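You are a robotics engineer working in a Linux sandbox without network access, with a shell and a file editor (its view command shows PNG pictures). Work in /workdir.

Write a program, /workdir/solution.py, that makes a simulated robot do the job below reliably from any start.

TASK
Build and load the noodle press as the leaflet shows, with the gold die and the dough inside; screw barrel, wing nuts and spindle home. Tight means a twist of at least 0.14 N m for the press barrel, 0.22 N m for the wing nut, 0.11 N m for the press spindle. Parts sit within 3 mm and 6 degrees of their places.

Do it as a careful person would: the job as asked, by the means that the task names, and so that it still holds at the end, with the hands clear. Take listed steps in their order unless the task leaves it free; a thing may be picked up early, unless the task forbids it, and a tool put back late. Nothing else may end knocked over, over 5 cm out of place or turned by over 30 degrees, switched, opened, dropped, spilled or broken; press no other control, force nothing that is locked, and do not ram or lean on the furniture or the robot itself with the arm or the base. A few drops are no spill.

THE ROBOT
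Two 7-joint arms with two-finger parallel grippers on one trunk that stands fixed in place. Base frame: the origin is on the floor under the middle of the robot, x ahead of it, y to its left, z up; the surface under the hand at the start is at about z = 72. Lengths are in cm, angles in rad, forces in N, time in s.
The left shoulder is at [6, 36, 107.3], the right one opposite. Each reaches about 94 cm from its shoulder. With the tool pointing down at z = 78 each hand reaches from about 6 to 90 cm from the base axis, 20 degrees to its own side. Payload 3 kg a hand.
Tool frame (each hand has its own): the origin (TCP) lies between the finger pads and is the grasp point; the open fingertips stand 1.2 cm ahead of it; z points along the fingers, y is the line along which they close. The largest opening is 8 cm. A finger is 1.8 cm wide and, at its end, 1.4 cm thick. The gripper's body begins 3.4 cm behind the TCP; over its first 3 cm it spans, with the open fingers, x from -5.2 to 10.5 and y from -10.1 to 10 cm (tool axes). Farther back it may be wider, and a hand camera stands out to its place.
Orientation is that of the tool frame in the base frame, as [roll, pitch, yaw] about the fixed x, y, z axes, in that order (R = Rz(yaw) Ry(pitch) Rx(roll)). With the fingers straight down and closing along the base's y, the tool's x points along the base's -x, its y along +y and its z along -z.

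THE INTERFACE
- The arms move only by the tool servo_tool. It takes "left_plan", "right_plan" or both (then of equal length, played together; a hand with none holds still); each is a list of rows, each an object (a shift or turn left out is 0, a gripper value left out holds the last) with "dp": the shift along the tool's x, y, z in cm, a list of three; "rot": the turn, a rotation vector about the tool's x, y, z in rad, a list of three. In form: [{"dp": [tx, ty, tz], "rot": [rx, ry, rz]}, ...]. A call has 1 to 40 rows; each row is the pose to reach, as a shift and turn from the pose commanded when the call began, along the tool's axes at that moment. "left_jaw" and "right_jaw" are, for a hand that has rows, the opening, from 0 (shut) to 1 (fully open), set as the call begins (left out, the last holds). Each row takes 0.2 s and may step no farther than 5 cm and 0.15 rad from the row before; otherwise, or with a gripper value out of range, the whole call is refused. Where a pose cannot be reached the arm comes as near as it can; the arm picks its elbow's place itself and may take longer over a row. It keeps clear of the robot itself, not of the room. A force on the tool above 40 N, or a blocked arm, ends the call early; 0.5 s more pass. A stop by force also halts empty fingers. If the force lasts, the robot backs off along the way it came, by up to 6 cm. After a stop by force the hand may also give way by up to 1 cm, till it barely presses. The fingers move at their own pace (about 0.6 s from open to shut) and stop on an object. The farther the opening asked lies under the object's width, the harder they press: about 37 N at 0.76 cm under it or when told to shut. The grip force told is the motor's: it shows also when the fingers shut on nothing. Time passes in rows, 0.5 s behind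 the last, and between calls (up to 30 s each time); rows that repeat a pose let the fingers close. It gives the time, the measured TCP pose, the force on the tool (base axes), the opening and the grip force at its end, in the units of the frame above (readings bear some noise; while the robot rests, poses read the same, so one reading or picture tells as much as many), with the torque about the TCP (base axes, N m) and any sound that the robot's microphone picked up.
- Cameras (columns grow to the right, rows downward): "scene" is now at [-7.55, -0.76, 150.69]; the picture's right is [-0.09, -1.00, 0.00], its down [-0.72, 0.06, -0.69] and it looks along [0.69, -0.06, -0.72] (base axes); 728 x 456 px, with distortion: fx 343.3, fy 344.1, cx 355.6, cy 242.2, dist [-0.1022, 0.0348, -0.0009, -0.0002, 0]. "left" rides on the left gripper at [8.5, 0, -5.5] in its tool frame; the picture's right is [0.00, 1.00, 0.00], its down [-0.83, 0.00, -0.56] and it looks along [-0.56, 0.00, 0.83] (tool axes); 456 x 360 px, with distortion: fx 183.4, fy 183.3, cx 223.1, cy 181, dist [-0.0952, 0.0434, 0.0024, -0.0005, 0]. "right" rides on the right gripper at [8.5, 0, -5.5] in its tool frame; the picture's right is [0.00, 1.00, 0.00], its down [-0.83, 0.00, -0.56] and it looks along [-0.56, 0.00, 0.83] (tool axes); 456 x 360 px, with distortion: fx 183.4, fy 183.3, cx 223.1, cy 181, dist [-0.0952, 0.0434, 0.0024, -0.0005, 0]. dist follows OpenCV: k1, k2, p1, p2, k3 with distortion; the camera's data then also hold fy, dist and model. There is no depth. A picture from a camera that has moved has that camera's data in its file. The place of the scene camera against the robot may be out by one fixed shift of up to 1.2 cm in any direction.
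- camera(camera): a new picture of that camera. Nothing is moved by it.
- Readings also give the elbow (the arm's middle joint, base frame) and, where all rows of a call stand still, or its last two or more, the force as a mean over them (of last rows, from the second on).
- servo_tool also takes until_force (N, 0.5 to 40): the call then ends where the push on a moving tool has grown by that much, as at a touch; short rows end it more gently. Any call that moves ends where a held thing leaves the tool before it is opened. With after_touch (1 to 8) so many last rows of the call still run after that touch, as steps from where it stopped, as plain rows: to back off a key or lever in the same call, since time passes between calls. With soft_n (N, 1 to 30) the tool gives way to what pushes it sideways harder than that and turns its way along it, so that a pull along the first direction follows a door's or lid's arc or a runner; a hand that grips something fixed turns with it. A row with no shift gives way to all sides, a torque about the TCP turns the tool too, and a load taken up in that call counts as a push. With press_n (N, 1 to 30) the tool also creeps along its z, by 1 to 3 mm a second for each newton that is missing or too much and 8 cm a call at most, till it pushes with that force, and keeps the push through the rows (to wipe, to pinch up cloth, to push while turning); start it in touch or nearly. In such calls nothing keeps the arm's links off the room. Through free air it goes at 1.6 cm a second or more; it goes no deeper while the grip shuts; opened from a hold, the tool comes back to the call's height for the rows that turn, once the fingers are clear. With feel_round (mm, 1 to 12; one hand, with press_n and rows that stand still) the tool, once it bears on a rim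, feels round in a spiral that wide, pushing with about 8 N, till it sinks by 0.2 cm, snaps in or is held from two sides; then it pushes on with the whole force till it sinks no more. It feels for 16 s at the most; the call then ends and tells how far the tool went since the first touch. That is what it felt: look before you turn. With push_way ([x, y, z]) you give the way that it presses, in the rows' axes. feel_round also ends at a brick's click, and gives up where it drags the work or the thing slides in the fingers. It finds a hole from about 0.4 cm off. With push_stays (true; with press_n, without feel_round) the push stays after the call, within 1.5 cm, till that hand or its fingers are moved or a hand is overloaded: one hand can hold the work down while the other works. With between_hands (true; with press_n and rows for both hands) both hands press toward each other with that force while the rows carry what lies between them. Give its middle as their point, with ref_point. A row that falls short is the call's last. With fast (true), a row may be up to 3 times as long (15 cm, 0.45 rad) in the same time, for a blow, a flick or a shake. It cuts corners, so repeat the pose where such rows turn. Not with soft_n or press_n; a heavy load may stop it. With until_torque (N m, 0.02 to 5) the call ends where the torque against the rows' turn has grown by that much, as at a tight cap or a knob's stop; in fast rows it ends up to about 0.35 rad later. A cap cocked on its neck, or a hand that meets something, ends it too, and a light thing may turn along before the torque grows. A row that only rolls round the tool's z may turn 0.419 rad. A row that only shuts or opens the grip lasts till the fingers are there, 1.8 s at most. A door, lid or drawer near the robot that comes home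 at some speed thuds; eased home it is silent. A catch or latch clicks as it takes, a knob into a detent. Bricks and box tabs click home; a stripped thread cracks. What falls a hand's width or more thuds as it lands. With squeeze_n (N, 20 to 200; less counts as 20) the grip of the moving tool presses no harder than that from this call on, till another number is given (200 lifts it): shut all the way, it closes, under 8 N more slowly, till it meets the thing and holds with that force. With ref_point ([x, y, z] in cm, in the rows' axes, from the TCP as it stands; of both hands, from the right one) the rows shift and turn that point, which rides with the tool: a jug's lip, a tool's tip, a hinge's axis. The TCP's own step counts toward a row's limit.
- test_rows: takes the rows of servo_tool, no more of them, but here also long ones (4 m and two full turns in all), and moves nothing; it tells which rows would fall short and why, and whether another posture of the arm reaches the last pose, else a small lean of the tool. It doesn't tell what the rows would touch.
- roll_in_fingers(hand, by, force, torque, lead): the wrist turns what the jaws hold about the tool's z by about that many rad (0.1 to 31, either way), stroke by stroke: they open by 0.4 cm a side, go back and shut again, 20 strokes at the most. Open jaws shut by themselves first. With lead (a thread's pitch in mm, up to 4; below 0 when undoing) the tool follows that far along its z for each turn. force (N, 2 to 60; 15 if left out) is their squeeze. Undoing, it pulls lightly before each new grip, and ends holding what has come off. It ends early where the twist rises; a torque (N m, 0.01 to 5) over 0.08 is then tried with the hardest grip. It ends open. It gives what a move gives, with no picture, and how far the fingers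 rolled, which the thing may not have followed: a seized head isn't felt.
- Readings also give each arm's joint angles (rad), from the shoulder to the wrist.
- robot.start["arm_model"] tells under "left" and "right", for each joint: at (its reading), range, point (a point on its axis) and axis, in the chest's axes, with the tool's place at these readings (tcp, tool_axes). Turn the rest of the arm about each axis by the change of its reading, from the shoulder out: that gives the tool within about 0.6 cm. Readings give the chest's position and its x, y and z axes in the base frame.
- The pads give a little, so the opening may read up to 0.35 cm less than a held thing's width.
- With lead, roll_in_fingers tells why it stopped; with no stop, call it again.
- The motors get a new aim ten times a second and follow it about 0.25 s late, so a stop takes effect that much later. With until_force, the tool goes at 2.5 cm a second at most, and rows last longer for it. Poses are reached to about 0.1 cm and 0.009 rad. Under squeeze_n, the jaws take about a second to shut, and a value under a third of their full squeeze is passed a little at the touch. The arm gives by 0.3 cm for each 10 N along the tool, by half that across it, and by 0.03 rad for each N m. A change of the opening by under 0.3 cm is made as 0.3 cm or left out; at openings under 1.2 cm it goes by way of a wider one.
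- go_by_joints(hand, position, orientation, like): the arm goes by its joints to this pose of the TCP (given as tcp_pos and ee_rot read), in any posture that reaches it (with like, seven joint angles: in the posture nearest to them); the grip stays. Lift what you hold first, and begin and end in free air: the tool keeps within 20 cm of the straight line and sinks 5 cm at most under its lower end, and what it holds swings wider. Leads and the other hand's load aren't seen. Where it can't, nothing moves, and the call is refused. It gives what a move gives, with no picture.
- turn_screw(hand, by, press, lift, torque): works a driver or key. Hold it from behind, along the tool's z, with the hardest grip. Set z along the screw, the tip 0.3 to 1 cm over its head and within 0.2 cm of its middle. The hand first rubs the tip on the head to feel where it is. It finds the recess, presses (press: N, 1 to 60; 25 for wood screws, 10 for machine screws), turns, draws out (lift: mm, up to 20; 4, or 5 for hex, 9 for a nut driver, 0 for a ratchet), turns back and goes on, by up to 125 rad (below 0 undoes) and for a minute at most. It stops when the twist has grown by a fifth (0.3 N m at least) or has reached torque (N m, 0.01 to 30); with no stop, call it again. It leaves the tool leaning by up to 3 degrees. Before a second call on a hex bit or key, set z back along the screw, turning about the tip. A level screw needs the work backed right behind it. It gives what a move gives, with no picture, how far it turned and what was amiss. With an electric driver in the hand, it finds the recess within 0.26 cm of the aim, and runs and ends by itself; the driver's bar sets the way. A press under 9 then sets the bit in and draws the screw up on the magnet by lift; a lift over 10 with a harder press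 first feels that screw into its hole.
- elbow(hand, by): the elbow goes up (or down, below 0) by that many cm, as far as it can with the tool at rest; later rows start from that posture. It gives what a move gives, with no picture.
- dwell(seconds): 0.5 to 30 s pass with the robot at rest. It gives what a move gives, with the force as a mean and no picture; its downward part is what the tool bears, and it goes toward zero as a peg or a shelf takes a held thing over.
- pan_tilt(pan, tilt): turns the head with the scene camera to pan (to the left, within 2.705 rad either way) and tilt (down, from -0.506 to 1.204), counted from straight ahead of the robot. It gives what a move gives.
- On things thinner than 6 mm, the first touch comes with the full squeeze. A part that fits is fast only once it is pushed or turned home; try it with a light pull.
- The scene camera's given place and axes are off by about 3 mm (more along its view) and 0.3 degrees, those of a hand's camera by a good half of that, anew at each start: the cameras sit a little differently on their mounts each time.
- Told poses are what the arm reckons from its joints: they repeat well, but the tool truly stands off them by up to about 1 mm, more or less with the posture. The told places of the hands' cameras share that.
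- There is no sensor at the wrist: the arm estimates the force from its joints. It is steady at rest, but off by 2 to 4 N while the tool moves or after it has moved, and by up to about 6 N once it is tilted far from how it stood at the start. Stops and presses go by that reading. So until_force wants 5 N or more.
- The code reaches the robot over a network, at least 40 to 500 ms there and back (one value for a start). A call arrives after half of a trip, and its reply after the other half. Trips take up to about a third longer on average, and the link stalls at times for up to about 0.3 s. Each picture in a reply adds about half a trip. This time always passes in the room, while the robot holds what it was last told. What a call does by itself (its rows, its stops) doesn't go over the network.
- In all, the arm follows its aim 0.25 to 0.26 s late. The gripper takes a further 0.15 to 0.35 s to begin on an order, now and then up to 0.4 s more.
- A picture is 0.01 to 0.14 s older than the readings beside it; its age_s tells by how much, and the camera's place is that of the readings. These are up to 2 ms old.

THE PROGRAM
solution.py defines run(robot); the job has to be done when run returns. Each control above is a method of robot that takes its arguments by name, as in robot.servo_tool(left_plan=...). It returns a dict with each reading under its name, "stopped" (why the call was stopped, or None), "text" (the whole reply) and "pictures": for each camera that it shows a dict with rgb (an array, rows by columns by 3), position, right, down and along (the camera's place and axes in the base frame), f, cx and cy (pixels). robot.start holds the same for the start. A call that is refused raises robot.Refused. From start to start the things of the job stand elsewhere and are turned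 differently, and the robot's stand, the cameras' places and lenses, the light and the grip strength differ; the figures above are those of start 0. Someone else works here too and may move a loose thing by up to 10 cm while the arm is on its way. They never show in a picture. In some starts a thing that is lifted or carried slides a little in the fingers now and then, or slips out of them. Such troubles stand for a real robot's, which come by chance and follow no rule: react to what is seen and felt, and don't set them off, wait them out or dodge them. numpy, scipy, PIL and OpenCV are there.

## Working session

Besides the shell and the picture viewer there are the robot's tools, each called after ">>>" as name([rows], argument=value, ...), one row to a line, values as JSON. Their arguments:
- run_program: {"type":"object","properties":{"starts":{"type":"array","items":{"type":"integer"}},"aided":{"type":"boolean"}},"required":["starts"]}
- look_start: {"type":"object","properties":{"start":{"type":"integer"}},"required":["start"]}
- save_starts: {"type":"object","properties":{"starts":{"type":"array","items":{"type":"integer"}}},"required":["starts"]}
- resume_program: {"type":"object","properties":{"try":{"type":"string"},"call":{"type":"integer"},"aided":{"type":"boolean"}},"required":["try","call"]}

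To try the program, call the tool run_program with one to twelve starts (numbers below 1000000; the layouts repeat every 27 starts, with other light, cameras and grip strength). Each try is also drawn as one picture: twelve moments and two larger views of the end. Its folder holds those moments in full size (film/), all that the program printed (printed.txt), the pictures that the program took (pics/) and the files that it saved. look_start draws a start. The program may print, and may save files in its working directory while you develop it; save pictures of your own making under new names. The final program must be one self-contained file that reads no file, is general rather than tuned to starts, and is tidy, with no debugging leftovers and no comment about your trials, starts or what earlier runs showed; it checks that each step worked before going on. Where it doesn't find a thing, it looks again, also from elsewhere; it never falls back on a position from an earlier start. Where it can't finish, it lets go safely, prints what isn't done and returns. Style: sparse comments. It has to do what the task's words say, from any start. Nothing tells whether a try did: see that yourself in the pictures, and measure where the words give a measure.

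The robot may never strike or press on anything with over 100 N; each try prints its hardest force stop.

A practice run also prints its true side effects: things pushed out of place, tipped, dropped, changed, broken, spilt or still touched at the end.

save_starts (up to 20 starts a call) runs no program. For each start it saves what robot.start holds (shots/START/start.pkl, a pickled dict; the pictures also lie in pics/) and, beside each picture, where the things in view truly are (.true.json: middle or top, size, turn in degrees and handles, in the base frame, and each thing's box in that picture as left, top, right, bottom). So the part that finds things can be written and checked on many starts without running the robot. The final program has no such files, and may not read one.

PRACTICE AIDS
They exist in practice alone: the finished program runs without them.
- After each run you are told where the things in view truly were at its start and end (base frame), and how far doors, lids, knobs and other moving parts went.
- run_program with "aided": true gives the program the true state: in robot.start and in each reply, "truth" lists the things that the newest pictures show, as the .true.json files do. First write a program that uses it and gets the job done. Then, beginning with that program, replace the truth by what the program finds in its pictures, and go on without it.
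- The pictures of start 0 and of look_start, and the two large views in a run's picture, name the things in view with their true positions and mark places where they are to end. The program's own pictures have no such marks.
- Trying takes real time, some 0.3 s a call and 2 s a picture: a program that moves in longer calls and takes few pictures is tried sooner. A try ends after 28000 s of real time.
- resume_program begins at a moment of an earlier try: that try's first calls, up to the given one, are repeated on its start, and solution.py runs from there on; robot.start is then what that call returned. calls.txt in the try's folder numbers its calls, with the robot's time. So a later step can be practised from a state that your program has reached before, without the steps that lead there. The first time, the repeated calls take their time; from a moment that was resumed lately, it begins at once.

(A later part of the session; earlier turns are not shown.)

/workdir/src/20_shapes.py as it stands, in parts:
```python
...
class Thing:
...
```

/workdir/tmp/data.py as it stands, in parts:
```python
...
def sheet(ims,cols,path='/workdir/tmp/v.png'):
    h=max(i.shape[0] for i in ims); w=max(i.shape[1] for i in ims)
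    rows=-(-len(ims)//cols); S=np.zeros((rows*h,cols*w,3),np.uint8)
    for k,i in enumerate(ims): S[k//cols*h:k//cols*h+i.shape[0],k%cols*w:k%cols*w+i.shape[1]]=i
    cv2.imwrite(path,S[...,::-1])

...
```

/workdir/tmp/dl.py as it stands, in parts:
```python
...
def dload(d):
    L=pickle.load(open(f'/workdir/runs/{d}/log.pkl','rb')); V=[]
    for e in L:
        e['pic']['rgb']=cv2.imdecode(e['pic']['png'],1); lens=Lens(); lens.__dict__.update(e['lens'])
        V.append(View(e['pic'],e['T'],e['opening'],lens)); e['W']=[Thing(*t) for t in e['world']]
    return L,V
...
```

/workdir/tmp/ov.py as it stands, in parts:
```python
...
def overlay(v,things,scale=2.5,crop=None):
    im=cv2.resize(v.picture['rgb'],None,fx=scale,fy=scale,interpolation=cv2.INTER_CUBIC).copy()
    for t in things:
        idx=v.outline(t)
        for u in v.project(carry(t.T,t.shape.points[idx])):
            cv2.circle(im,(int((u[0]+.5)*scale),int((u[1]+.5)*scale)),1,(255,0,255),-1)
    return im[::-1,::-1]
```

```bash
cd /workdir; ls runs | tail -15; cat tmp/dl.py; cat tmp/ov.py; cut -c1-200 runs/039_start16/log.txt | grep -v "stroke\|more screw" | sed -n 1,170p
```

```text
038_start20
038_start4
038_start8
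039_start1
039_start10
039_start11
039_start16
039_start17
039_start19
039_start2
039_start21
039_start25
039_start33
039_start4
039_start8
exec(open('/workdir/tmp/data.py').read())
np.set_printoptions(precision=2,suppress=True,linewidth=200)
def dload(d):
    L=pickle.load(open(f'/workdir/runs/{d}/log.pkl','rb')); V=[]
    for e in L:
        e['pic']['rgb']=cv2.imdecode(e['pic']['png'],1); lens=Lens(); lens.__dict__.update(e['lens'])
        V.append(View(e['pic'],e['T'],e['opening'],lens)); e['W']=[Thing(*t) for t in e['world']]
    return L,V
def show(d,idx,cols=3,scale=1.0):
    L,V=dload(d); sheet([cv2.resize(V[i].picture['rgb'][::-1,::-1],None,fx=scale,fy=scale,interpolation=cv2.INTER_CUBIC) for i in idx],cols)
exec(open('/workdir/tmp/dl.py').read())
def overlay(v,things,scale=2.5,crop=None):
    im=cv2.resize(v.picture['rgb'],None,fx=scale,fy=scale,interpolation=cv2.INTER_CUBIC).copy()
    for t in things:
        idx=v.outline(t)
        for u in v.project(carry(t.T,t.shape.points[idx])):
            cv2.circle(im,(int((u[0]+.5)*scale),int((u[1]+.5)*scale)),1,(255,0,255),-1)
    return im[::-1,::-1]
  21 #18 v7 survey bridge 1.02 [81.89 13.42 74.75] t0 y-90.2 ERR [-0.11 -0.08  0.15] t0 y-90
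  21 #18 v7 survey yoke 0.99 [72.92 13.46 74.56] t0 y-90.0 ERR [-0.08 -0.04  0.16] t0 y-90
  21 #18 v7 survey cup 1.06 [ 64.72 -37.84  74.4 ] t0 ERR [-0.08  0.06  0.  ] t0
  21 #18 v7 survey piston 0.83 [ 74.76 -32.69  74.1 ] t0 ERR [-0.04  0.01  0.  ] t0
  21 #18 v7 survey die 1.10 [63.96  8.96 73.1 ] t0 ERR [-0.04 -0.04  0.  ] t0
  21 #18 v7 survey spindle 0.52 [ 88.63 -43.33  73.93] t90 ERR [-0.17  0.07  0.03] t90 y33
  21 #18 v7 survey ribbon die 1.05 [63.98 16.98 73.1 ] t0 ERR [-0.02 -0.02  0.  ] t0
  21 #18 v7 survey barrel 0.83 [ 80.   -39.31  75.5 ] t0 ERR [-0.1   0.09  0.  ] t0
  21 #18 v7 survey dough 0.93 [ 67.86 -16.16  74.2 ] t0 ERR [-0.04  0.04  0.  ] t0
  21 #18 v7 survey nut 0.83 [69.27  6.91 73.42] t90 ERR [-0.03 -0.19  0.02] t90 y-88
  21 #18 v7 survey nut 0.75 [ 69.23 -23.34  73.61] t85 ERR [-0.07  0.06  0.21] t90 y53
   > ['right hand out of reach, approached as far as the arm can: row 1']
  56 #20 v7 elbow right 0.32 0.32
  56 #21 v8 stand stand 0.63 [77.52 -7.89 72.72] t0 y-89.9 ERR [0.02 0.11] t0 y-90 229.30
  68 #27 v8 shift stand 1.25 [1.9, 2.4, -7.3] [0.01 0.38 0.31] [-0.03 -2.15  0.  ]
   > ['right hand out of reach, approached as far as the arm can: row 1']
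  78 #33 v9 elbow right 0.42 0.26
  78 #34 v10 stand stand 0.62 [77.26 -9.37 72.72] t0 y-92.8 ERR [0.06 0.13] t0 y-93 689.13
== cup at call 34
  87 #37 v11 look cup 0.94 [ 64.81 -37.66  74.4 ] t0 ERR [0.01 0.24 0.  ] t0
  90 #39 v12 look cup 0.92 [ 64.84 -37.69  74.5 ] t0 ERR [0.04 0.21 0.1 ] t0
  90 #39 v12 both cup 0.93 [ 64.84 -37.65  74.53] t0 ERR [0.04 0.25 0.13] t0
  90 #39 v12 move cup 0.75 [ 64.84 -37.65  74.53] t0 right hold((0, 0, 0), 5.5, 'seat') False
 100 #42 v12 grip cup 5.70 18.20 [-0.01 -0.07  0.03]
 107 #45 v13 held cup 0.50 [77.23 -9.4  77.71] t0 ERR [-0.07  0.2   0.11] t1 164.23 [-0.05 -0.01  0.  ] 0.95
 107 #45 v13 stand stand 0.65 [77.17 -9.36 72.83] t0 y-92.7 ERR [-0.03  0.14] t0 y-93 216.96
 111 #47 v13 lower cup 0.14 [77.22 -9.33 75.54] t0 [-0.9, -0.3, 0.5]
 114 #50 v14 stand stand 0.65 [77.18 -9.36 72.8 ] t0 y-92.8 ERR [-0.02  0.14] t0 y-93 287.72
 114 #50 v14 seated cup 0.90 [77.21 -9.36 75.52] t0 ERR [-0.09  0.14  0.12] t0 [0.02 0.   0.12]
== bridge at call 50
 123 #53 v15 look bridge 1.02 [82.   13.46 74.59] t0 y-90.1 ERR [ 0.   -0.04 -0.01] t0 y-90
 126 #55 v16 look bridge 0.93 [82.01 13.47 74.57] t0 y-90.1 ERR [ 0.01 -0.03 -0.03] t0 y-90
 126 #55 v16 both bridge 1.03 [82.01 13.46 74.57] t0 y-90.1 ERR [ 0.01 -0.04 -0.03] t0 y-90
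 126 #55 v16 move bridge 9.16 [82.01 13.46 74.57] t0 y-90.1 left hold((0, 0, 0), 5.8, '') [61.74 -5.19 74.09]
 137 #58 v16 grip bridge 5.78 37.00 [ 0.05 -0.01 -0.07]
   > stop: stopped in row 20 (left hand): the held thing left the tool; the commanded pose is now the measured one
   > ['heard: thud']
!! bridge: the bridge slipped in the fingers
 147 #63 v17 lost bridge 1.06 [61.86 -4.94 73.37] t0 y-89.9 ERR [-0.04 -0.04 -0.03] t0 y-90 [np.float64(1.0560014224587497), np.float64(0.9558489215986402), np.float64(0.9546309026462577)]
== bridge at call 63
   > ['right hand out of reach, approached as far as the arm can: row 1']
 158 #66 v17 elbow right -0.47 -0.33
 158 #67 v18 look bridge 1.06 [61.91 -4.89 73.44] t0 y-90.0 ERR [0.01 0.01 0.04] t0 y-90
 162 #69 v19 look bridge 1.04 [61.91 -4.85 73.43] t0 y-90.0 ERR [0.01 0.05 0.03] t0 y-90
 162 #69 v19 both bridge 1.05 [61.9  -4.88 73.43] t0 y-90.1 ERR [0.   0.02 0.03] t0 y-90
 162 #69 v19 move bridge 0.00 [61.9  -4.88 73.43] t0 y-90.1 right hold((0, -2.03, 0), 1.75, 'seat') False
 173 #72 v19 grip bridge 1.79 37.10 [-0.01  0.01 -0.1 ]
   > ['right hand out of reach, approached as far as the arm can: row 1']
 179 #75 v19 elbow right -0.37 -0.10
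 179 #76 v20 held bridge 0.72 [77.19 -9.3  93.77] t0 y-93.0 ERR [-0.01  0.1   0.07] t0 y-93 159.04 [-0.05  0.03 -0.04] 0.87
 179 #76 v20 stand stand 0.95 [77.29 -9.43 72.61] t0 y-92.8 ERR [0.09 0.07] t0 y-93 25.54
 183 #78 v20 lower bridge 9.10 [77.32 -9.46 89.1 ] t0 y-92.5 [0.1, -0.2, -0.7]
 193 #79 v20 felt bridge 2.25 [77.23 -9.41 82.29] t2 y-92.6 [-0.07  0.02  2.25] [-0.1, 1.1, 0.2]
 197 #80 v20 lower bridge 0.17 [77.28 -9.36 80.18] t0 y-92.8 [-0.6, 0.4, -0.2]
 200 #83 v21 stand stand 0.59 [77.24 -9.39 72.74] t0 y-92.9 ERR [0.04 0.11] t0 y-93 201.86
 200 #83 v21 seated bridge 0.78 [77.31 -9.42 80.04] t1 y-92.7 ERR [0.01 0.08 0.04] t0 y-93 [ 0.07 -0.02  0.04]
== die at call 83
   > ['right hand out of reach, approached as far as the arm can: row 1']
 207 #85 v21 elbow right -0.40 -0.26
 207 #86 v22 look die 1.06 [63.97  9.14 73.1 ] t0 ERR [-0.03  0.14  0.  ] t0
 209 #88 v23 look die 1.03 [64.02  9.12 73.1 ] t0 ERR [0.02 0.12 0.  ] t0
 209 #88 v23 both die 1.04 [64.    9.13 73.1 ] t0 ERR [0.   0.13 0.  ] t0
 209 #88 v23 move die 1.50 [64.    9.13 73.1 ] t0 right hold((0, 0, 0), 3.6, 'seat') False
 217 #91 v23 grip die 3.50 36.80 [ 0.05  0.03 -0.  ]
 222 #94 v24 held die 0.58 [77.24 -9.32 83.38] t2 ERR [-0.06  0.18  0.08] t0 40.23 [ 0.08 -0.02  0.04] 0.70
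 222 #94 v24 stand stand 0.71 [77.16 -9.37 72.69] t0 y-92.8 ERR [-0.04  0.13] t0 y-93 185.53
 226 #96 v24 lower die 0.37 [77.18 -9.32 81.07] t0 [-0.9, 0.9, 1.6]
   > stop: stopped in row 3 (right hand): it sank and bears again, or is held from two sides; the commanded pose is now the measured one
 232 #97 v24 felt die 0.38 [77.03 -9.38 81.08] t0 [-0.14 -0.02  0.38] [1.6, 1.4, 1.6]
 234 #100 v25 stand stand 0.63 [77.16 -9.36 72.63] t0 y-92.8 ERR [-0.04  0.14] t0 y-93 222.26
 234 #100 v25 seated die 0.85 [77.12 -9.41 80.78] t2 ERR [0.02 0.09 0.08] t0 [-0.04 -0.05  0.08]
== barrel at call 100
   > ['right hand out of reach, approached as far as the arm can: row 1']
 240 #102 v25 elbow right -0.45 -0.30
 240 #103 v26 look barrel 0.83 [ 80.15 -39.21  75.5 ] t0 ERR [0.05 0.19 0.  ] t0
 243 #105 v27 look barrel 0.83 [ 80.15 -39.27  75.5 ] t0 ERR [0.05 0.13 0.  ] t0
 243 #105 v27 both barrel 0.83 [ 80.15 -39.25  75.5 ] t0 ERR [0.05 0.15 0.  ] t0
 243 #105 v27 move barrel 2.25 [ 80.15 -39.25  75.5 ] t0 right hold((0, 0, 0), 4.0, 'seat') False
 252 #108 v27 grip barrel 4.07 36.60 [ 0.   -0.02 -0.07]
   > stop: stopped in row 3 (right hand): the held thing left the tool; the commanded pose is now the measured one
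!! barrel: the barrel slipped in the fingers
 257 #112 v28 lost barrel 0.81 [ 80.3  -39.23  75.5 ] t0 ERR [0.1  0.17 0.  ] t0 [np.float64(0.8094359075428923), np.float64(0.6613159989355623), np.float64(0.6616998338222337)]
== barrel at call 112
 260 #114 v29 look barrel 0.83 [ 80.29 -39.23  75.5 ] t0 ERR [0.09 0.17 0.  ] t0
 263 #116 v30 look barrel 0.82 [ 80.27 -39.28  75.5 ] t0 ERR [0.07 0.12 0.  ] t0
 263 #116 v30 both barrel 0.82 [ 80.28 -39.27  75.5 ] t0 ERR [0.08 0.13 0.  ] t0
 263 #116 v30 move barrel 2.25 [ 80.28 -39.27  75.5 ] t0 right hold((0, 0, 0), 4.0, 'seat') False
 272 #119 v30 grip barrel 4.07 36.50 [-0.02  0.02  0.01]
 278 #122 v31 held barrel 0.63 [77.29 -9.33 86.3 ] t0 ERR [-0.01  0.17  0.1 ] t0 156.21 [-0.02 -0.   -0.04] 0.73
 278 #122 v31 stand stand 0.53 [77.16 -9.34 72.74] t0 y-92.7 ERR [-0.04  0.16] t0 y-93 187.81
 282 #124 v31 lower barrel 0.53 [77.15 -9.37 83.63] t0 [-0.4, -1.2, 1.8]
 282 #124 v31 sweep barrel 2.66 0.41
   > stop: stopped in row 6 (right hand): the torque grew by the amount asked; the commanded pose is now the measured one
 423 #202 v32 stand stand 0.22 [77.14 -9.54 72.59] t0 y-94.0 ERR [-0.06 -0.14] t0 y81 205.01
 423 #202 v32 seated barrel 0.61 [77.27 -9.38 83.27] t0 ERR [0.07 0.02 0.17] t0 [0.13 0.16 0.17]
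== dough at call 202
 426 #204 v33 look dough 0.81 [ 68.94 -19.02  74.2 ] t0 ERR [0.04 0.08 0.  ] t0
 429 #206 v34 look dough 0.96 [ 68.98 -19.01  74.2 ] t0 ERR [0.08 0.09 0.  ] t0
 431 #208 v35 look dough 0.87 [ 69.   -18.99  74.2 ] t0 ERR [0.1  0.11 0.  ] t0
 431 #208 v35 both dough 0.91 [ 68.99 -19.    74.2 ] t0 ERR [0.09 0.1  0.  ] t0
 431 #208 v35 move dough 2.93 [ 68.99 -19.    74.2 ] t0 right hold((0, 0, 0), 2.78, 'seat') False
 444 #214 v35 pinch dough 2.82 2.81 0.10 0.20 0.10
 450 #218 v35 pinch dough 2.81 2.70 0.20 0.60 0.10
 456 #222 v35 pinch dough 2.80 2.81 0.10 0.10 0.10
 462 #226 v35 pinch dough 2.78 2.77 0.10 0.10 0.10
 468 #230 v35 pinch dough 2.75 2.77 0.10 0.00 0.10
 473 #234 v35 pinch dough 2.69 2.51 1.50 2.20 2.30
 473 #234 v35 grip dough 2.51 2.30 [-0.24  0.15 -0.01]
 475 #236 v36 held dough 0.37 [ 69.21 -18.98  78.66] t1 ERR [ 0.31  0.22 -0.04] t1 37.63 [-0.04 -0.02  0.03] 0.24
!! dough: the dough slipped out of the fingers
 475 #237 v37 held dough 0.40 [ 69.13 -19.03  78.66] t10 ERR [ 0.23  0.17 -0.04] t1 38.80 [0.09 0.   0.01] 0.28
 479 #240 v38 lost dough 0.87 [ 69.01 -19.12  74.2 ] t0 ERR [0.11 0.08 0.  ] t0 [np.float64(0.868467105823998), np.float64(0.7867710822626964), np.float64(0.7821844098107422)]
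== dough at call 240
 482 #242 v39 look dough 0.99 [ 69.02 -19.1   74.2 ] t0 ERR [0.12 0.1  0.  ] t0
 484 #244 v40 look dough 0.81 [ 69.02 -19.05  74.2 ] t0 ERR [0.12 0.15 0.  ] t0
 484 #244 v40 both dough 0.90 [ 69.02 -19.07  74.2 ] t0 ERR [0.12 0.13 0.  ] t0
 484 #244 v40 move dough 2.27 [ 69.02 -19.07  74.2 ] t0 right hold((0, 0, 0), 2.78, 'seat') False
 495 #250 v40 pinch dough 2.82 2.81 0.00 0.00 0.00
 500 #254 v40 pinch dough 2.81 2.77 0.10 0.10 0.00
 506 #258 v40 pinch dough 2.80 2.77 0.00 0.10 0.00
 512 #262 v40 pinch dough 2.78 2.81 0.20 0.00 0.00
 518 #266 v40 pinch dough 2.75 2.70 0.10 0.90 0.20
 525 #270 v40 pinch dough 2.69 2.70 0.10 0.10 0.00
 531 #274 v40 pinch dough 2.63 2.62 0.50 0.50 0.80
 531 #274 v40 grip dough 2.62 0.80 [-0.18  0.26 -0.03]
 532 #276 v41 held dough 0.49 [ 69.15 -19.02  78.53] t9 ERR [ 0.15  0.18 -0.07] t1 39.43 [-0.11 -0.01  0.17] 0.38
 536 #278 v42 held dough 0.52 [77.17 -9.45 89.52] t0 ERR [ 0.07  0.25 -0.08] t10 35.69 [-0.08 -0.01 -0.  ] 0.33
 536 #278 v42 stand stand 0.63 [77.53 -9.57 72.64] t0 y-96.9 ERR [0.03 0.03] t0 y83 165.62
 538 #280 v43 held dough 0.53 [77.49 -9.57 89.61] t1 ERR [ 0.09  0.23 -0.09] t10 37.88 [-0.    0.03  0.06] 0.34
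 538 #280 v43 stand stand 0.65 [77.52 -9.55 72.63] t0 y-96.9 ERR [0.02 0.05] t0 y83 143.45
 544 #284 v43 lower dough 3.80 [77.57 -9.53 86.6 ] t0 [1.2, 0.1, 2.0]
 547 #287 v44 stand stand 0.67 [77.55 -9.54 72.67] t0 y-96.8 ERR [0.05 0.06] t0 y83 143.28
 547 #287 v44 bore dough 0.06 11
== piston at call 287
 551 #289 v45 look piston 0.83 [ 74.85 -32.58  74.1 ] t0 ERR [0.05 0.12 0.  ] t0
 554 #291 v46 look piston 0.89 [ 74.86 -32.64  74.1 ] t0 ERR [0.06 0.06 0.  ] t0
 554 #291 v46 both piston 0.86 [ 74.86 -32.62  74.1 ] t0 ERR [0.06 0.08 0.  ] t0
 554 #291 v46 move piston 2.25 [ 74.86 -32.62  74.1 ] t0 right hold((0, 0, 0), 1.68, 'seat') False
 562 #294 v46 grip piston 1.67 36.90 [-0.05 -0.01 -0.08]
 567 #297 v47 held piston 0.46 [77.54 -9.59 89.45] t2 ERR [0.04 0.01 0.05] t0 54.77 [-0.17 -0.02 -0.04] 0.79
 567 #297 v47 stand stand 0.55 [77.49 -9.48 72.72] t0 y-97.0 ERR [-0.01  0.12] t0 y83 155.72
 571 #299 v47 lower piston 1.41 [77.53 -9.55 87.31] t0 [0.7, -2.6, -1.6]
 574 #300 v47 lower piston 0.32 [77.51 -9.5  86.22] t0 [-0.6, -3.9, 2.2]
 577 #303 v48 stand stand 0.63 [77.49 -9.41 72.71] t0 y-97.0 ERR [-0.01  0.19] t0 y83 146.47
 577 #303 v48 seated piston 0.46 [77.54 -9.47 85.89] t1 ERR [ 0.04  0.13 -0.01] t0 [ 0.06 -0.06 -0.01]
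== yoke at call 303
 586 #306 v49 look yoke 1.00 [73.   13.48 74.35] t0 y-90.1 ERR [-0.   -0.02 -0.05] t0 y-90
 590 #308 v50 look yoke 1.00 [73.02 13.48 74.38] t0 y-90.1 ERR [ 0.02 -0.02 -0.02] t0 y-90
 590 #308 v50 both yoke 1.00 [73.01 13.48 74.38] t0 y-90.1 ERR [ 0.01 -0.02 -0.02] t0 y-90
 590 #308 v50 move yoke 1.27 [73.01 13.48 74.38] t0 y-90.1 left hold((0, 0, 0), 3.0, 'seat') [61.74  5.04 74.  ]
 600 #311 v50 grip yoke 2.96 36.90 [-0.02 -0.06  0.01]
 618 #319 v51 look yoke 1.05 [61.71  5.08 73.23] t0 y-90.0 ERR [0.01 0.08 0.03] t0 y-90
 621 #321 v52 look yoke 1.03 [61.71  5.08 73.23] t0 y-90.0 ERR [0.01 0.08 0.03] t0 y-90
 621 #321 v52 both yoke 1.04 [61.71  5.08 73.23] t0 y-90.0 ERR [0.01 0.08 0.03] t0 y-90
 621 #321 v52 move yoke 0.00 [61.71  5.08 73.23] t0 y-90.0 right hold((0, 0, 0), 3.0, 'seat') False
 631 #324 v52 grip yoke 2.96 36.60 [ 0.03 -0.07  0.01]
   > ['right hand out of reach, approached as far as the arm can: row 1']
 637 #327 v52 elbow right -0.34 -0.07
 637 #328 v53 held yoke 0.81 [77.43 -9.39 93.65] t0 y-97.2 ERR [0.03 0.11 0.15] t0 y-97 105.54 [ 0.01  0.01 -0.1 ] 0.88
 637 #328 v53 stand stand 0.93 [77.6  -9.55 72.61] t0 y-96.8 ERR [0.1  0.05] t0 y83 25.49
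 643 #332 v53 lower yoke 2.74 [77.61 -9.54 91.54] t0 y-96.6 [-0.7, -0.9, 0.2]
   > stop: stopped in row 3 (right hand): it sank and bears again, or is held from two sides; the commanded pose is now the measured one
 647 #333 v53 felt yoke 0.14 [77.56 -9.59 88.94] t1 y-96.5 [-0.04 -0.04  0.14] [-0.8, -0.1, 1.9]
 650 #336 v54 stand stand 0.76 [77.65 -9.57 72.7 ] t0 y-96.9 ERR [0.05 0.03] t0 y83 115.18
 650 #336 v54 seated yoke 0.98 [77.62 -9.6  88.84] t0 y-96.6 ERR [0.02 0.1  0.04] t0 y-97 [-0.03 -0.03  0.04]
== nut at call 336
   > ['right hand out of reach, approached as far as the arm can: row 1']
 657 #338 v54 elbow right -0.45 -0.33
 657 #339 v55 look nut 0.88 [69.51  7.03 73.42] t90 ERR [0.21 0.23 0.02] t90 y-88
   > ['right hand out of reach, approached as far as the arm can: row 1']
```

```bash
cd /workdir; cut -c1-220 runs/039_start16/log.txt | grep -v "stroke\|more screw\|out of reach\|elbow" | sed -n '/== nut at call 336/,$p' | head -90; tail -30 runs/039_start16/printed.txt | cut -c1-250
```

```text
== nut at call 336
 657 #339 v55 look nut 0.88 [69.51  7.03 73.42] t90 ERR [0.21 0.23 0.02] t90 y-88
 660 #342 v56 look nut 0.92 [69.47  6.98 73.42] t90 ERR [0.17 0.18 0.02] t90 y-88
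 660 #342 v56 both nut 0.90 [69.48  6.98 73.42] t90 ERR [0.18 0.18 0.02] t90 y-88
 660 #342 v56 move nut 19.45 [69.48  6.98 73.42] t90 right hold((0, 0, 0.75), 3.7, 'tip up') [60.2   8.87 74.76]
 670 #345 v56 grip nut 0.00 28.60 [-0.02  0.02  0.01]
!! nut: the fingers did not close on the nut as planned
== nut at call 347
 676 #349 v57 look nut 0.19 [71.75  9.88 73.42] t90 ERR [-1.05  1.18 -0.18] t0 y178
 676 #349 v57 wide nut 0.55 [75.56  1.81 74.3 ] t117 ERR [ 2.76 -6.89  0.7 ] t0 y178
!! nut: there is no way to take the nut
== nut at call 350
!! nut: there is no way to take the nut
 723 #369 v65 again spindle 0.52 [ 88.62 -43.3   73.93] t90 ERR [-0.18  0.1   0.03] t90 y33
 723 #369 v65 again ribbon die 1.07 [64.42 18.17 73.1 ] t0 ERR [ 0.02 -0.03  0.  ] t0
 723 #369 v65 again nut 0.57 [75.09  1.22 73.99] t87 ERR [ 2.29 -7.48  0.39] t0 y178
 723 #369 v65 again nut 0.72 [ 69.16 -22.33  73.42] t90 ERR [-0.04  0.07  0.02] t90 y52
== nut at call 369
 743 #372 v66 look nut 0.40 [76.67  1.49 74.3 ] t118 ERR [ 3.87 -7.21  0.7 ] t0 y178
 743 #372 v66 wide nut 0.69 [85.77 -5.04 73.3 ] t123 ERR [ 12.97 -13.74  -0.3 ] t0 y178
!! nut: there is no way to take the nut
== nut at call 373
!! nut: there is no way to take the nut
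 772 #392 v74 again spindle 0.52 [ 88.63 -43.3   73.93] t90 ERR [-0.17  0.1   0.03] t90 y33
 772 #392 v74 again ribbon die 1.06 [64.41 18.14 73.1 ] t0 ERR [ 0.01 -0.06  0.  ] t0
 772 #392 v74 again nut 0.39 [87.27 -3.64 73.3 ] t123 ERR [ 14.47 -12.34  -0.3 ] t0 y178
 772 #392 v74 again nut 0.72 [ 69.16 -22.35  73.42] t90 ERR [-0.04  0.05  0.02] t90 y52
 772 #392 v74 survey nut 0.57 [75.11  1.15 73.98] t91 ERR [ 2.31 -7.55  0.38] t0 y178
== nut at call 392
 800 #396 v75 look nut 0.39 [73.96  1.99 74.47] t87 ERR [ 1.16 -6.71  0.87] t0 y178
 800 #396 v75 wide nut 0.56 [86.83 -3.21 73.3 ] t123 ERR [ 14.03 -11.91  -0.3 ] t0 y178
!! nut: there is no way to take the nut
== nut at call 397
!! nut: there is no way to take the nut
!! Not done: nut, nut, spindle
bridge: the bridge slipped in the fingers
barrel: the barrel slipped in the fingers
dough: the dough slipped out of the fingers
nut: the fingers did not close on the nut as planned
nut: there is no way to take the nut
nut: there is no way to take the nut
nut: there is no way to take the nut
nut: there is no way to take the nut
nut: there is no way to take the nut
nut: there is no way to take the nut
Not done: nut, nut, spindle
end at 808 s
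```

```bash
cd /workdir; cut -c1-220 runs/039_start19/log.txt | grep -v "stroke\|more screw\|out of reach\|elbow\|pinch" | grep -n "nut\|!!\|shift\|stand" | head -120
```

```text
10:  19 #18 v7 survey nut 0.62 [89.89 12.49 72.67] t91 ERR [ 0.09  0.09 -0.13] t90 y-149
11:  19 #18 v7 survey nut 0.57 [ 86.77 -11.69  73.25] t94 ERR [ 0.07 -0.09 -0.15] t90 y91
12:  52 #20 v8 stand stand 0.65 [77.62 -2.93 72.65] t0 y-90.1 ERR [0.12 0.07] t0 y-90 235.36
13:  63 #26 v8 shift stand 1.28 [-1.1, -5.2, -4.7] [ 0.14 -0.3   0.41] [-2.04  0.91  0.  ]
14:  72 #33 v10 stand stand 0.35 [76.35 -2.47 72.59] t0 y-96.3 ERR [0.05 0.33] t0 y-96 741.27
15:  78 #36 v11 look nut 0.76 [ 86.58 -11.29  73.42] t90 ERR [-0.12  0.01  0.02] t90 y91
16:  81 #38 v12 look nut 0.80 [ 86.59 -11.29  73.42] t90 ERR [-0.11  0.01  0.02] t90 y91
17:  81 #38 v12 both nut 0.78 [ 86.59 -11.29  73.42] t90 ERR [-0.11  0.01  0.02] t90 y91
18:  81 #38 v12 move nut 21.56 [ 86.59 -11.29  73.42] t90 right hold((0, 0, 0.75), 3.7, 'tip up') [ 68.88 -32.53  74.2 ]
19:  90 #41 v12 grip nut 3.70 21.60 [ 0.04 -0.02  0.04]
21:!! preparation: the nut slipped in the fingers
22:  95 #45 v13 lost nut 0.48 [ 87.55 -11.72  73.65] t0 ERR [-0.55 -0.02  0.65] t153 y91 [np.float64(0.47625802778507376)]
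23: 104 #51 v15 closely nut 0.41 [ 87.57 -11.71  73.77] t1 ERR [-0.53 -0.01  0.77] t153 y91
33: 127 #68 v23 again nut 0.62 [89.87 12.46 72.63] t92 ERR [ 0.07  0.06 -0.17] t90 y-149
34: 127 #68 v23 survey nut 0.47 [86.84 23.54 73.3 ] t123 ERR [-2.96 11.14  0.5 ] t90 y-149
35: 170 #73 v25 closely nut 0.50 [ 88.18 -11.76  73.15] t149 ERR [ 0.08 -0.06  0.15] t153 y91
36:!! preparation: there is no way to take the nut
37:!! preparation: there is no way to take the nut
47: 199 #92 v33 again nut 0.62 [89.89 12.47 72.63] t91 ERR [ 0.09  0.07 -0.17] t90 y-149
48: 199 #92 v33 again nut 0.43 [ 88.04 -11.34  73.01] t143 ERR [-0.06  0.36  0.01] t153 y91
49: 199 #92 v33 survey nut 0.47 [86.83 23.34 73.3 ] t123 ERR [-2.97 10.94  0.5 ] t90 y-149
50: 241 #97 v35 closely nut 0.50 [ 88.18 -11.64  73.16] t148 ERR [0.08 0.06 0.16] t153 y91
51: 256 #102 v37 closely nut 0.12 [88.89 11.95 72.82] t90 ERR [-0.91 -0.45  0.02] t90 y-149
52: 264 #107 v39 closely nut 0.16 [84.32 22.4  73.42] t90 ERR [-5.48 10.    0.62] t90 y-149
53: 279 #112 v41 closely nut 0.27 [ 87.93 -10.7   73.64] t103 ERR [-0.17  1.    0.64] t153 y91
54: 295 #117 v43 closely nut 0.00 [87.06  1.39 73.3 ] t123 ERR [ -2.74 -11.01   0.5 ] t90 y-149
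55: 308 #123 v45 closely nut 0.13 [88.04 10.42 73.08] t126 ERR [-1.76 -1.98  0.28] t90 y-149
63: 338 #134 v48 stand stand 0.73 [76.27 -2.88 72.73] t0 y-96.3 ERR [-0.03 -0.08] t0 y-96 266.03
65: 340 #136 v49 stand stand 0.73 [76.29 -2.88 72.74] t0 y-96.3 ERR [-0.01 -0.08] t0 y-96 261.65
67: 348 #143 v50 stand stand 0.78 [76.29 -2.87 72.76] t0 y-96.3 ERR [-0.01 -0.07] t0 y-96 324.77
76: 374 #154 v53 stand stand 0.00 [76.29 -2.87 72.6 ] t0 y-96.3 ERR [-0.01 -0.07] t0 y-96 0.00
80: 396 #163 v54 stand stand 0.57 [76.27 -2.77 72.67] t0 y-96.2 ERR [-0.03  0.03] t0 y-96 196.22
89: 419 #174 v57 stand stand 0.83 [76.25 -2.89 72.71] t0 y-96.3 ERR [-0.05 -0.09] t0 y-96 163.48
91: 428 #181 v58 stand stand 0.71 [76.26 -2.91 72.68] t0 y-96.3 ERR [-0.04 -0.11] t0 y-96 216.67
100: 449 #191 v61 stand stand 0.70 [76.25 -2.89 72.67] t0 y-96.3 ERR [-0.05 -0.09] t0 y-96 187.02
103: 532 #235 v62 stand stand 0.62 [76.16 -2.72 72.67] t0 y-102.5 ERR [-0.04  0.08] t0 y78 207.52
113: 562 #254 v66 stand stand 0.68 [76.08 -2.89 72.68] t0 y-102.6 ERR [-0.12 -0.09] t0 y78 130.49
115: 569 #259 v67 stand stand 0.72 [76.11 -2.88 72.64] t0 y-102.5 ERR [-0.09 -0.08] t0 y78 133.06
125: 589 #271 v71 stand stand 0.75 [76.25 -2.79 72.63] t0 y-102.6 ERR [0.05 0.01] t0 y78 197.68
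127: 597 #276 v72 stand stand 0.76 [76.24 -2.8  72.62] t0 y-102.5 ERR [ 0.04 -0.  ] t0 y78 196.86
137:!! yoke: the yoke slipped in the fingers
146: 642 #299 v78 stand stand 0.88 [76.15 -2.64 72.64] t0 y-102.5 ERR [-0.05  0.16] t0 y78 85.57
150: 674 #308 v79 stand stand 0.83 [76.16 -2.64 72.64] t0 y-102.5 ERR [-0.04  0.16] t0 y78 131.99
152:== nut at call 308
153: 683 #311 v80 look nut 0.73 [89.83 12.43 72.95] t87 ERR [0.03 0.03 0.15] t90 y-149
154: 685 #313 v81 look nut 0.74 [89.81 12.39 73.15] t88 ERR [ 0.01 -0.01  0.35] t90 y-149
155: 685 #313 v81 both nut 0.74 [89.84 12.37 73.1 ] t94 ERR [ 0.04 -0.03  0.3 ] t90 y-149
156: 685 #313 v81 move nut 22.08 [89.84 12.37 73.1 ] t94 left hold((0, 0, 0.75), 3.7, 'tip up') [78.41 19.48 74.5 ]
157: 694 #316 v81 grip nut 3.72 22.00 [-0.04  0.05  0.04]
158: 705 #323 v82 look nut 0.88 [78.93 18.61 73.42] t90 ERR [0.03 0.01 0.02] t90 y-165
159: 707 #325 v83 look nut 0.92 [78.95 18.61 73.42] t90 ERR [0.05 0.01 0.02] t90 y-165
160: 707 #325 v83 both nut 0.90 [78.95 18.61 73.42] t90 ERR [0.05 0.01 0.02] t90 y-165
161: 707 #325 v83 move nut 17.30 [78.95 18.61 73.42] t90 left hold((0, 0, 0.75), 3.7, 'tip up') [63.79  1.22 74.76]
162: 716 #328 v83 grip nut 3.67 22.20 [ 0.06  0.05 -0.05]
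164:!! nut: the nut slipped in the fingers
165: 724 #333 v84 lost nut 0.72 [74.61  8.71 73.68] t79 ERR [-0.09  0.01  0.08] t77 y18 [np.float64(0.7241616975423387)]
166:== nut at call 333
167: 731 #336 v85 look nut 0.76 [74.73  8.77 73.65] t77 ERR [0.03 0.07 0.05] t77 y18
168: 733 #338 v86 look nut 0.32 [75.55  9.45 73.65] t0 ERR [0.85 0.75 0.05] t77 y18
169: 733 #338 v86 wide nut 0.60 [83.84  4.15 74.57] t21 ERR [ 9.14 -4.55  0.97] t77 y18
170:!! nut: there is no way to take the nut
171:== nut at call 339
172:!! nut: there is no way to take the nut
175: 760 #357 v94 again nut 0.40 [87.11  3.7  73.3 ] t123 ERR [12.41 -5.   -0.3 ] t77 y18
176: 760 #357 v94 survey nut 0.73 [74.7   8.74 73.56] t77 ERR [-0.    0.04 -0.04] t77 y18
177: 760 #357 v94 survey nut 0.41 [ 87.82 -11.76  73.65] t0 ERR [-0.28 -0.06  0.65] t153 y91
178: 791 #362 v96 closely nut 0.38 [ 87.6  -11.65  73.75] t6 ERR [-0.5   0.05  0.75] t153 y91
179: 805 #368 v98 closely nut 0.08 [87.04  5.8  73.3 ] t123 ERR [12.34 -2.9  -0.3 ] t77 y18
180: 812 #372 v100 closely nut 0.03 [84.9  23.99 73.42] t90 ERR [10.2  15.29 -0.18] t77 y18
181: 818 #376 v102 closely nut 0.02 [86.   14.42 73.42] t90 ERR [11.3   5.72 -0.18] t77 y18
182: 831 #381 v104 closely nut 0.45 [ 87.55 -11.7   73.65] t0 ERR [-0.55  0.    0.65] t153 y91
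183: 843 #386 v106 closely nut 0.00 [87.1   1.62 73.27] t127 ERR [-1.   13.32  0.27] t153 y91
184:== nut at call 386
185: 850 #388 v107 look nut 0.79 [74.71  8.79 73.65] t77 ERR [0.01 0.09 0.05] t77 y18
186: 853 #390 v108 look nut 0.33 [75.51  9.44 73.65] t0 ERR [0.81 0.74 0.05] t77 y18
187: 853 #390 v108 wide nut 0.33 [75.51  9.44 73.65] t0 ERR [0.81 0.74 0.05] t77 y18
188: 853 #390 v108 both nut 0.81 [74.68  8.86 73.77] t77 ERR [-0.02  0.16  0.17] t77 y18
189: 853 #390 v108 move nut 28.51 [74.68  8.86 73.77] t77 left hold((0, 0, 0.75), 3.7, 'tip up') [61.17  5.2  75.31]
190: 864 #393 v108 grip nut 0.98 22.30 [0.   0.05 0.09]
191:!! nut: the fingers did not close on the nut as planned
192:== nut at call 395
193: 873 #397 v109 look nut 0.88 [76.08  9.19 73.62] t84 ERR [-0.12 -0.01  0.12] t83 y40
194: 875 #399 v110 look nut 0.89 [76.13  9.21 73.6 ] t84 ERR [-0.07  0.01  0.1 ] t83 y40
195: 875 #399 v110 both nut 0.89 [76.12  9.19 73.62] t83 ERR [-0.08 -0.01  0.12] t83 y40
196: 875 #399 v110 move nut 18.32 [76.12  9.19 73.62] t83 left hold((0, 0, -0.25), 1.56, '') [62.26  6.94 74.11]
197: 885 #402 v110 grip nut 1.48 21.60 [ 0.01 -0.02  0.04]
198: 903 #409 v111 look nut 0.89 [61.26  7.35 73.42] t90 ERR [0.06 0.15 0.02] t90 y-13
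199: 905 #411 v112 look nut 0.95 [61.29  7.31 73.42] t90 ERR [0.09 0.11 0.02] t90 y-13
200: 905 #411 v112 both nut 0.92 [61.28  7.31 73.42] t90 ERR [0.08 0.11 0.02] t90 y-13
201: 920 #416 v113 look nut 0.81 [61.15  7.17 73.42] t90 ERR [-0.05 -0.03  0.02] t90 y-13
202: 923 #418 v114 look nut 0.85 [61.16  7.18 73.42] t90 ERR [-0.04 -0.02  0.02] t90 y-13
203: 923 #418 v114 both nut 0.83 [61.16  7.18 73.42] t90 ERR [-0.04 -0.02  0.02] t90 y-13
204: 923 #418 v114 move nut 14.54 [61.16  7.18 73.42] t90 right hold((0, 0, 0.75), 3.7, 'tip up') [61.17  7.22 74.76]
205: 932 #422 v114 grip nut 3.60 21.90 [-0.01 -0.04  0.06]
206: 953 #431 v115 look nut 0.77 [61.34  7.24 73.65] t0 ERR [-0.06  0.04  0.05] t0 y61
207: 956 #433 v116 look nut 0.70 [61.38  7.24 73.65] t0 ERR [-0.02  0.04  0.05] t0 y61
208: 956 #433 v116 both nut 0.73 [61.37  7.24 73.65] t0 ERR [-0.03  0.04  0.05] t0 y61
209: 956 #433 v116 move nut 0.00 [61.37  7.24 73.65] t0 left hold((0, 0, 0), 3.8, 'seat') False
210: 964 #436 v116 grip nut 3.74 21.60 [ 0.03 -0.04 -0.  ]
211: 971 #440 v117 held nut 0.67 [77.71  4.18 94.08] t1 ERR [ 0.01 -0.02  0.08] t0 y161 37.21 [ 0.08  0.02 -0.06] 0.78
212: 971 #440 v117 stand stand 0.73 [76.42 -2.92 72.68] t0 y-103.6 ERR [ 0.02 -0.02] t0 y76 83.22
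213: 974 #443 v118 held nut 0.70 [78.06  3.83 93.96] t1 ERR [-0.04 -0.07  0.16] t1 y159 37.38 [ 0.01 -0.02 -0.07] 0.78
214: 974 #443 v118 stand stand 0.81 [76.38 -2.87 72.6 ] t0 y-103.9 ERR [-0.02  0.03] t0 y76 49.72
215: 978 #445 v118 lower nut 0.92 [78.07  3.85 91.37] t0 [-1.3, -3.3, 3.4]
216: 982 #446 v118 sweep nut 1.43 -3.87
218:1070 #481 v119 stand stand 0.72 [76.45 -2.76 72.62] t0 y-103.6 ERR [0.05 0.14] t0 y76 136.11
219:1070 #481 v119 seated nut 0.60 [78.16  3.95 90.53] t0 ERR [0.06 0.05 0.13] t0 y29 [ 0.06 -0.09  0.08]
220:== nut at call 481
223:1094 #500 v127 survey nut 0.41 [ 87.92 -11.78  73.65] t0 ERR [-0.18 -0.08  0.65] t153 y91
224:1108 #504 v129 closely nut 0.38 [ 87.58 -11.66  73.81] t4 ERR [-0.52  0.04  0.81] t153 y91
225:1123 #510 v131 closely nut 0.08 [87.03  4.24 73.3 ] t123 ERR [-1.07 15.94  0.3 ] t153 y91
226:1131 #514 v133 closely nut 0.04 [86.58 14.54 73.42] t90 ERR [  8.48  10.64 -16.98] t0 y29
227:1144 #519 v135 closely nut 0.08 [ 86.43 -27.94  74.1 ] t101 ERR [ -1.67 -16.24   1.1 ] t153 y91
228:1157 #524 v137 closely nut 0.10 [85.57 14.15 73.42] t90 ERR [  7.47  10.25 -16.98] t0 y29
229:1164 #528 v139 closely nut 0.00
230:!! nut: the nut was not found
231:== nut at call 529
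234:1185 #546 v147 survey nut 0.46 [ 88.25 -12.16  73.  ] t137 ERR [ 0.15 -0.46 -0.  ] t153 y91
235:1203 #550 v149 closely nut 0.39 [ 87.58 -11.64  73.75] t11 ERR [-0.52  0.06  0.75] t153 y91
236:1217 #556 v151 closely nut 0.07 [87.05  5.16 73.3 ] t123 ERR [-1.05 16.86  0.3 ] t153 y91
```

```bash
cd /workdir; cut -c1-200 runs/039_start25/log.txt | grep -v "stroke\|more screw\|out of reach\|elbow\|pinch" | grep  "nut\|!!\|shift\|thud" | head -80
```

```text
  21 #18 v7 survey nut 0.76 [63.47  6.37 73.28] t90 ERR [-0.03  0.07 -0.12] t90 y11
  21 #18 v7 survey nut 0.73 [ 72.92 -15.79  73.31] t92 ERR [ 0.02  0.01 -0.09] t90 y-24
== nut at call 250
 465 #253 v44 look nut 0.85 [63.81  6.38 73.42] t90 ERR [ 0.01 -0.02  0.02] t90 y11
 467 #255 v45 look nut 0.86 [63.79  6.34 73.42] t90 ERR [-0.01 -0.06  0.02] t90 y11
 467 #255 v45 both nut 0.85 [63.8   6.35 73.42] t90 ERR [-0.   -0.05  0.02] t90 y11
 467 #255 v45 move nut 4.32 [63.8   6.35 73.42] t90 right hold((0, 0, -0.25), 1.56, '') [61.73  5.93 73.92]
 480 #258 v45 grip nut 1.49 41.30 [-0.02 -0.03 -0.03]
 495 #266 v46 look nut 0.89 [61.84  5.77 73.42] t90 ERR [0.04 0.07 0.02] t90 y11
 497 #268 v47 look nut 0.95 [61.85  5.73 73.42] t90 ERR [0.05 0.03 0.02] t90 y11
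 497 #268 v47 both nut 0.91 [61.84  5.74 73.42] t90 ERR [0.04 0.04 0.02] t90 y11
 497 #268 v47 move nut 14.64 [61.84  5.74 73.42] t90 right hold((0, 0, 0.75), 3.7, 'tip up') [61.22  5.79 74.76]
 504 #271 v47 grip nut 3.58 40.90 [0.02 0.01 0.  ]
!! nut: the nut slipped in the fingers
 510 #276 v48 lost nut 0.79 [60.84  4.86 73.42] t90 ERR [0.04 0.06 0.02] t90 y28 [np.float64(0.7868807397609138)]
== nut at call 276
 513 #278 v49 look nut 0.79 [60.78  4.87 73.42] t90 ERR [-0.02  0.07  0.02] t90 y28
 516 #280 v50 look nut 0.85 [60.81  4.84 73.42] t90 ERR [0.01 0.04 0.02] t90 y28
 516 #280 v50 both nut 0.82 [60.81  4.85 73.42] t90 ERR [0.01 0.05 0.02] t90 y28
 516 #280 v50 move nut 14.81 [60.81  4.85 73.42] t90 right hold((0, 0, 0.75), 3.7, 'tip up') [59.91  5.74 74.76]
 523 #283 v50 grip nut 3.55 39.90 [0.03 0.06 0.03]
 543 #292 v51 look nut 0.84 [59.95  5.87 73.65] t0 ERR [-0.05  0.07  0.05] t0 y105
 545 #294 v52 look nut 0.85 [59.93  5.9  73.65] t0 ERR [-0.07  0.1   0.05] t0 y105
 545 #294 v52 both nut 0.84 [59.93  5.89 73.65] t0 ERR [-0.07  0.09  0.05] t0 y105
 545 #294 v52 move nut 0.00 [59.93  5.89 73.65] t0 left hold((0, 0, 0), 3.8, 'seat') False
 558 #299 v52 grip nut 3.72 40.80 [0.07 0.03 0.1 ]
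 566 #304 v53 held nut 0.74 [78.25  3.55 93.88] t1 ERR [-0.15 -0.25  0.18] t1 y-15 35.12 [0.35 0.05 0.1 ] 0.76
 568 #307 v54 held nut 0.77 [78.16  3.97 93.93] t1 ERR [-0.14 -0.23  0.13] t1 y-16 38.13 [-0.04  0.02  0.  ] 0.76
 572 #309 v54 lower nut 1.63 [78.17  3.98 92.08] t0 [-0.4, 0.7, 3.5]
 576 #310 v54 felt nut 0.91 [78.18  3.78 91.36] t0 [ 0.04 -0.15  0.91] [-0.3, 0.5, 2.0]
 580 #311 v54 sweep nut 1.43 -3.87
 669 #342 v55 seated nut 0.55 [78.33  3.91 90.5 ] t0 ERR [ 0.03 -0.09  0.1 ] t0 y-140 [0.21 0.02 0.05]
== nut at call 342
 677 #345 v56 look nut 0.78 [ 73.23 -15.89  73.42] t90 ERR [0.03 0.01 0.02] t90 y-24
 679 #347 v57 look nut 0.74 [ 73.2  -15.89  73.42] t90 ERR [-0.    0.01  0.02] t90 y-24
 679 #347 v57 both nut 0.76 [ 73.22 -15.89  73.42] t90 ERR [0.02 0.01 0.02] t90 y-24
 679 #347 v57 move nut 15.61 [ 73.22 -15.89  73.42] t90 right hold((0, 0, 0.75), 3.7, 'tip up') [66.41 -4.36 74.76]
 687 #350 v57 grip nut 3.58 40.90 [-0.02 -0.03  0.08]
!! nut: the nut slipped in the fingers
 695 #355 v58 lost nut 0.00 [0]
 701 #360 v60 closely nut 0.54 [ 80.31 -11.69  74.57] t89 ERR [ 5.21 -0.69 -0.23] t90 y-62
== nut at call 360
 711 #363 v61 look nut 0.11 [81.25 -9.72 74.62] t90 ERR [ 6.15  1.28 -0.18] t90 y-62
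 711 #363 v61 wide nut 0.12 [81.43 -8.71 74.5 ] t123 ERR [ 6.33  2.29 -0.3 ] t90 y-62
 715 #366 v62 look nut 0.15 [ 82.22 -11.87  74.06] t110 ERR [ 7.12 -0.87 -0.74] t90 y-62
 715 #366 v62 wide nut 0.58 [86.5  -1.88 73.33] t122 ERR [11.4   9.12 -1.47] t90 y-62
!! nut: there is no way to take the nut
== nut at call 367
!! nut: there is no way to take the nut
 742 #387 v70 again nut 0.48 [87.18 -4.77 73.23] t127 ERR [12.08  6.23 -1.57] t90 y-62
 742 #387 v70 survey nut 0.44 [87.04 -5.44 73.3 ] t123 ERR [11.94  5.56 -1.5 ] t90 y-62
 763 #392 v72 closely nut 0.05 [87.71  7.45 73.3 ] t123 ERR [  9.41   3.45 -17.1 ] t0 y-139
 769 #396 v74 closely nut 0.03 [86.48 13.36 73.42] t90 ERR [  8.18   9.36 -16.98] t0 y-139
 783 #402 v76 closely nut 0.06 [88.24 -5.86 73.62] t10 ERR [13.14  5.14 -1.18] t90 y-62
 798 #408 v78 closely nut 0.03 [88.26  4.2  73.37] t125 ERR [  9.96   0.2  -17.03] t0 y-139
 811 #414 v80 closely nut 0.08 [87.81 -3.85 73.3 ] t123 ERR [12.71  7.15 -1.5 ] t90 y-62
 823 #419 v82 closely nut 0.06 [86.93 16.07 73.3 ] t123 ERR [  8.63  12.07 -17.1 ] t0 y-139
== nut at call 419
 850 #439 v90 survey nut 0.45 [86.96 -2.72 73.3 ] t123 ERR [11.86  8.28 -1.5 ] t90 y-62
 870 #446 v92 closely nut 0.08 [87.84 -4.7  73.3 ] t123 ERR [12.74  6.3  -1.5 ] t90 y-62
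 886 #452 v94 closely nut 0.03 [86.25 14.5  73.42] t90 ERR [  7.95  10.5  -16.98] t0 y-139
 893 #456 v96 closely nut 0.15 [86.85  2.02 73.3 ] t123 ERR [11.75 13.02 -1.5 ] t90 y-62
 899 #460 v98 closely nut 0.07 [87.93  6.59 73.3 ] t123 ERR [  9.63   2.59 -17.1 ] t0 y-139
 906 #464 v100 closely nut 0.06 [87.09 16.05 73.53] t124 ERR [  8.79  12.05 -16.87] t0 y-139
 919 #471 v102 closely nut 0.05 [87.75 -4.36 73.3 ] t123 ERR [12.65  6.64 -1.5 ] t90 y-62
!! nut: the nut was not found
== nut at call 472
 944 #490 v110 survey nut 0.40 [86.93  7.76 73.3 ] t123 ERR [  8.63   3.76 -17.1 ] t0 y-139
 966 #496 v112 closely nut 0.09 [87.76 -4.51 73.3 ] t123 ERR [12.66  6.49 -1.5 ] t90 y-62
 977 #501 v114 closely nut 0.23 [87.35  1.43 73.36] t126 ERR [12.25 12.43 -1.44] t90 y-62
 984 #505 v116 closely nut 0.03 [86.34 14.46 73.42] t90 ERR [  8.04  10.46 -16.98] t0 y-139
 990 #509 v118 closely nut 0.10 [86.59 14.66 73.42] t90 ERR [  8.29  10.66 -16.98] t0 y-139
 997 #513 v120 closely nut 0.04 [87.66  6.84 73.3 ] t123 ERR [  9.36   2.84 -17.1 ] t0 y-139
1004 #517 v122 closely nut 0.02 [87.03 24.02 73.42] t90 ERR [  8.73  20.02 -16.98] t0 y-139
!! nut: the nut was not found
1029 #537 v130 survey nut 0.46 [87.08 -4.92 73.3 ] t123 ERR [11.98  6.08 -1.5 ] t90 y-62
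1049 #543 v132 closely nut 0.02 [86.44 14.54 73.42] t90 ERR [  8.14  10.54 -16.98] t0 y-139
1055 #547 v134 closely nut 0.06 [88.16  7.01 73.3 ] t123 ERR [  9.86   3.01 -17.1 ] t0 y-139
1060 #551 v136 closely nut 0.14 [86.86  1.97 73.3 ] t123 ERR [11.76 12.97 -1.5 ] t90 y-62
1075 #558 v138 closely nut 0.08 [87.84 -5.31 73.3 ] t123 ERR [12.74  5.69 -1.5 ] t90 y-62
```

```bash
cd /workdir; cat tmp/data.py | head -30; cat > tmp/t.py <<'E'
exec(open('/workdir/tmp/ov.py').read())
ims=[]
for d,i in (('039_start25',62),('039_start19',86),('039_start16',66),('039_start19',25)):
    L,V=dload(d)
    th=[Thing(k,T) for tag,k,T in L[i]['notes'] if tag in('wide','closely')]
    ims.append(overlay(V[i],th+[t for t in L[i]['W'] if t.kind in('stand',)],1.6))
sheet(ims,2)
E
python3 tmp/t.py
```

```text
exec(open('/workdir/tmp/lib.py').read())
def load(start,run='032'):
    L=pickle.load(open(f'/workdir/runs/{run}_start{start}/log.pkl','rb'))
    for e in L: e['pic']['rgb']=cv2.imdecode(e['pic']['png'],1)
    return L
def all_truth(L):
    seen=[]
    for e in L:
        for t in e['truth']:
            if (t['name'] in NAMES or 'leaflet' in t['name']) and not any(o['name']==t['name'] and (t['name']!='wing nut' or np.allclose(o['centre'],t['centre'],atol=1)) for o in seen): seen.append(t)
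    return seen
def sheet(ims,cols,path='/workdir/tmp/v.png'):
    h=max(i.shape[0] for i in ims); w=max(i.shape[1] for i in ims)
    rows=-(-len(ims)//cols); S=np.zeros((rows*h,cols*w,3),np.uint8)
    for k,i in enumerate(ims): S[k//cols*h:k//cols*h+i.shape[0],k%cols*w:k%cols*w+i.shape[1]]=i
    cv2.imwrite(path,S[...,::-1])

def views_of(L):
    lens={h:Lens() for h in SIDES}
    V=[View(e['pic'],e['T'],e['opening'],lens[e['hand']]) for e in L]
    for h in SIDES: calibrate([v for v in V[:8] if v.lens is lens[h]])
    return V,lens
def crop(v,things,centre=None,half=None,size=300,draw=True,col=(255,0,255),world=None):
    t=things[0]
    c=v.project((t.p if centre is None else centre)[None])[0]
    if half is None: half=np.abs(v.project(carry(t.T,t.shape.corners))-c).max()*1.25+3
    k=size/2/half
    M=np.array([[-k,0,size/2+k*c[0]],[0,-k,size/2+k*c[1]]])
    im=cv2.warpAffine(v.picture['rgb'],M,(size,size),flags=cv2.INTER_CUBIC)
    if draw:
```

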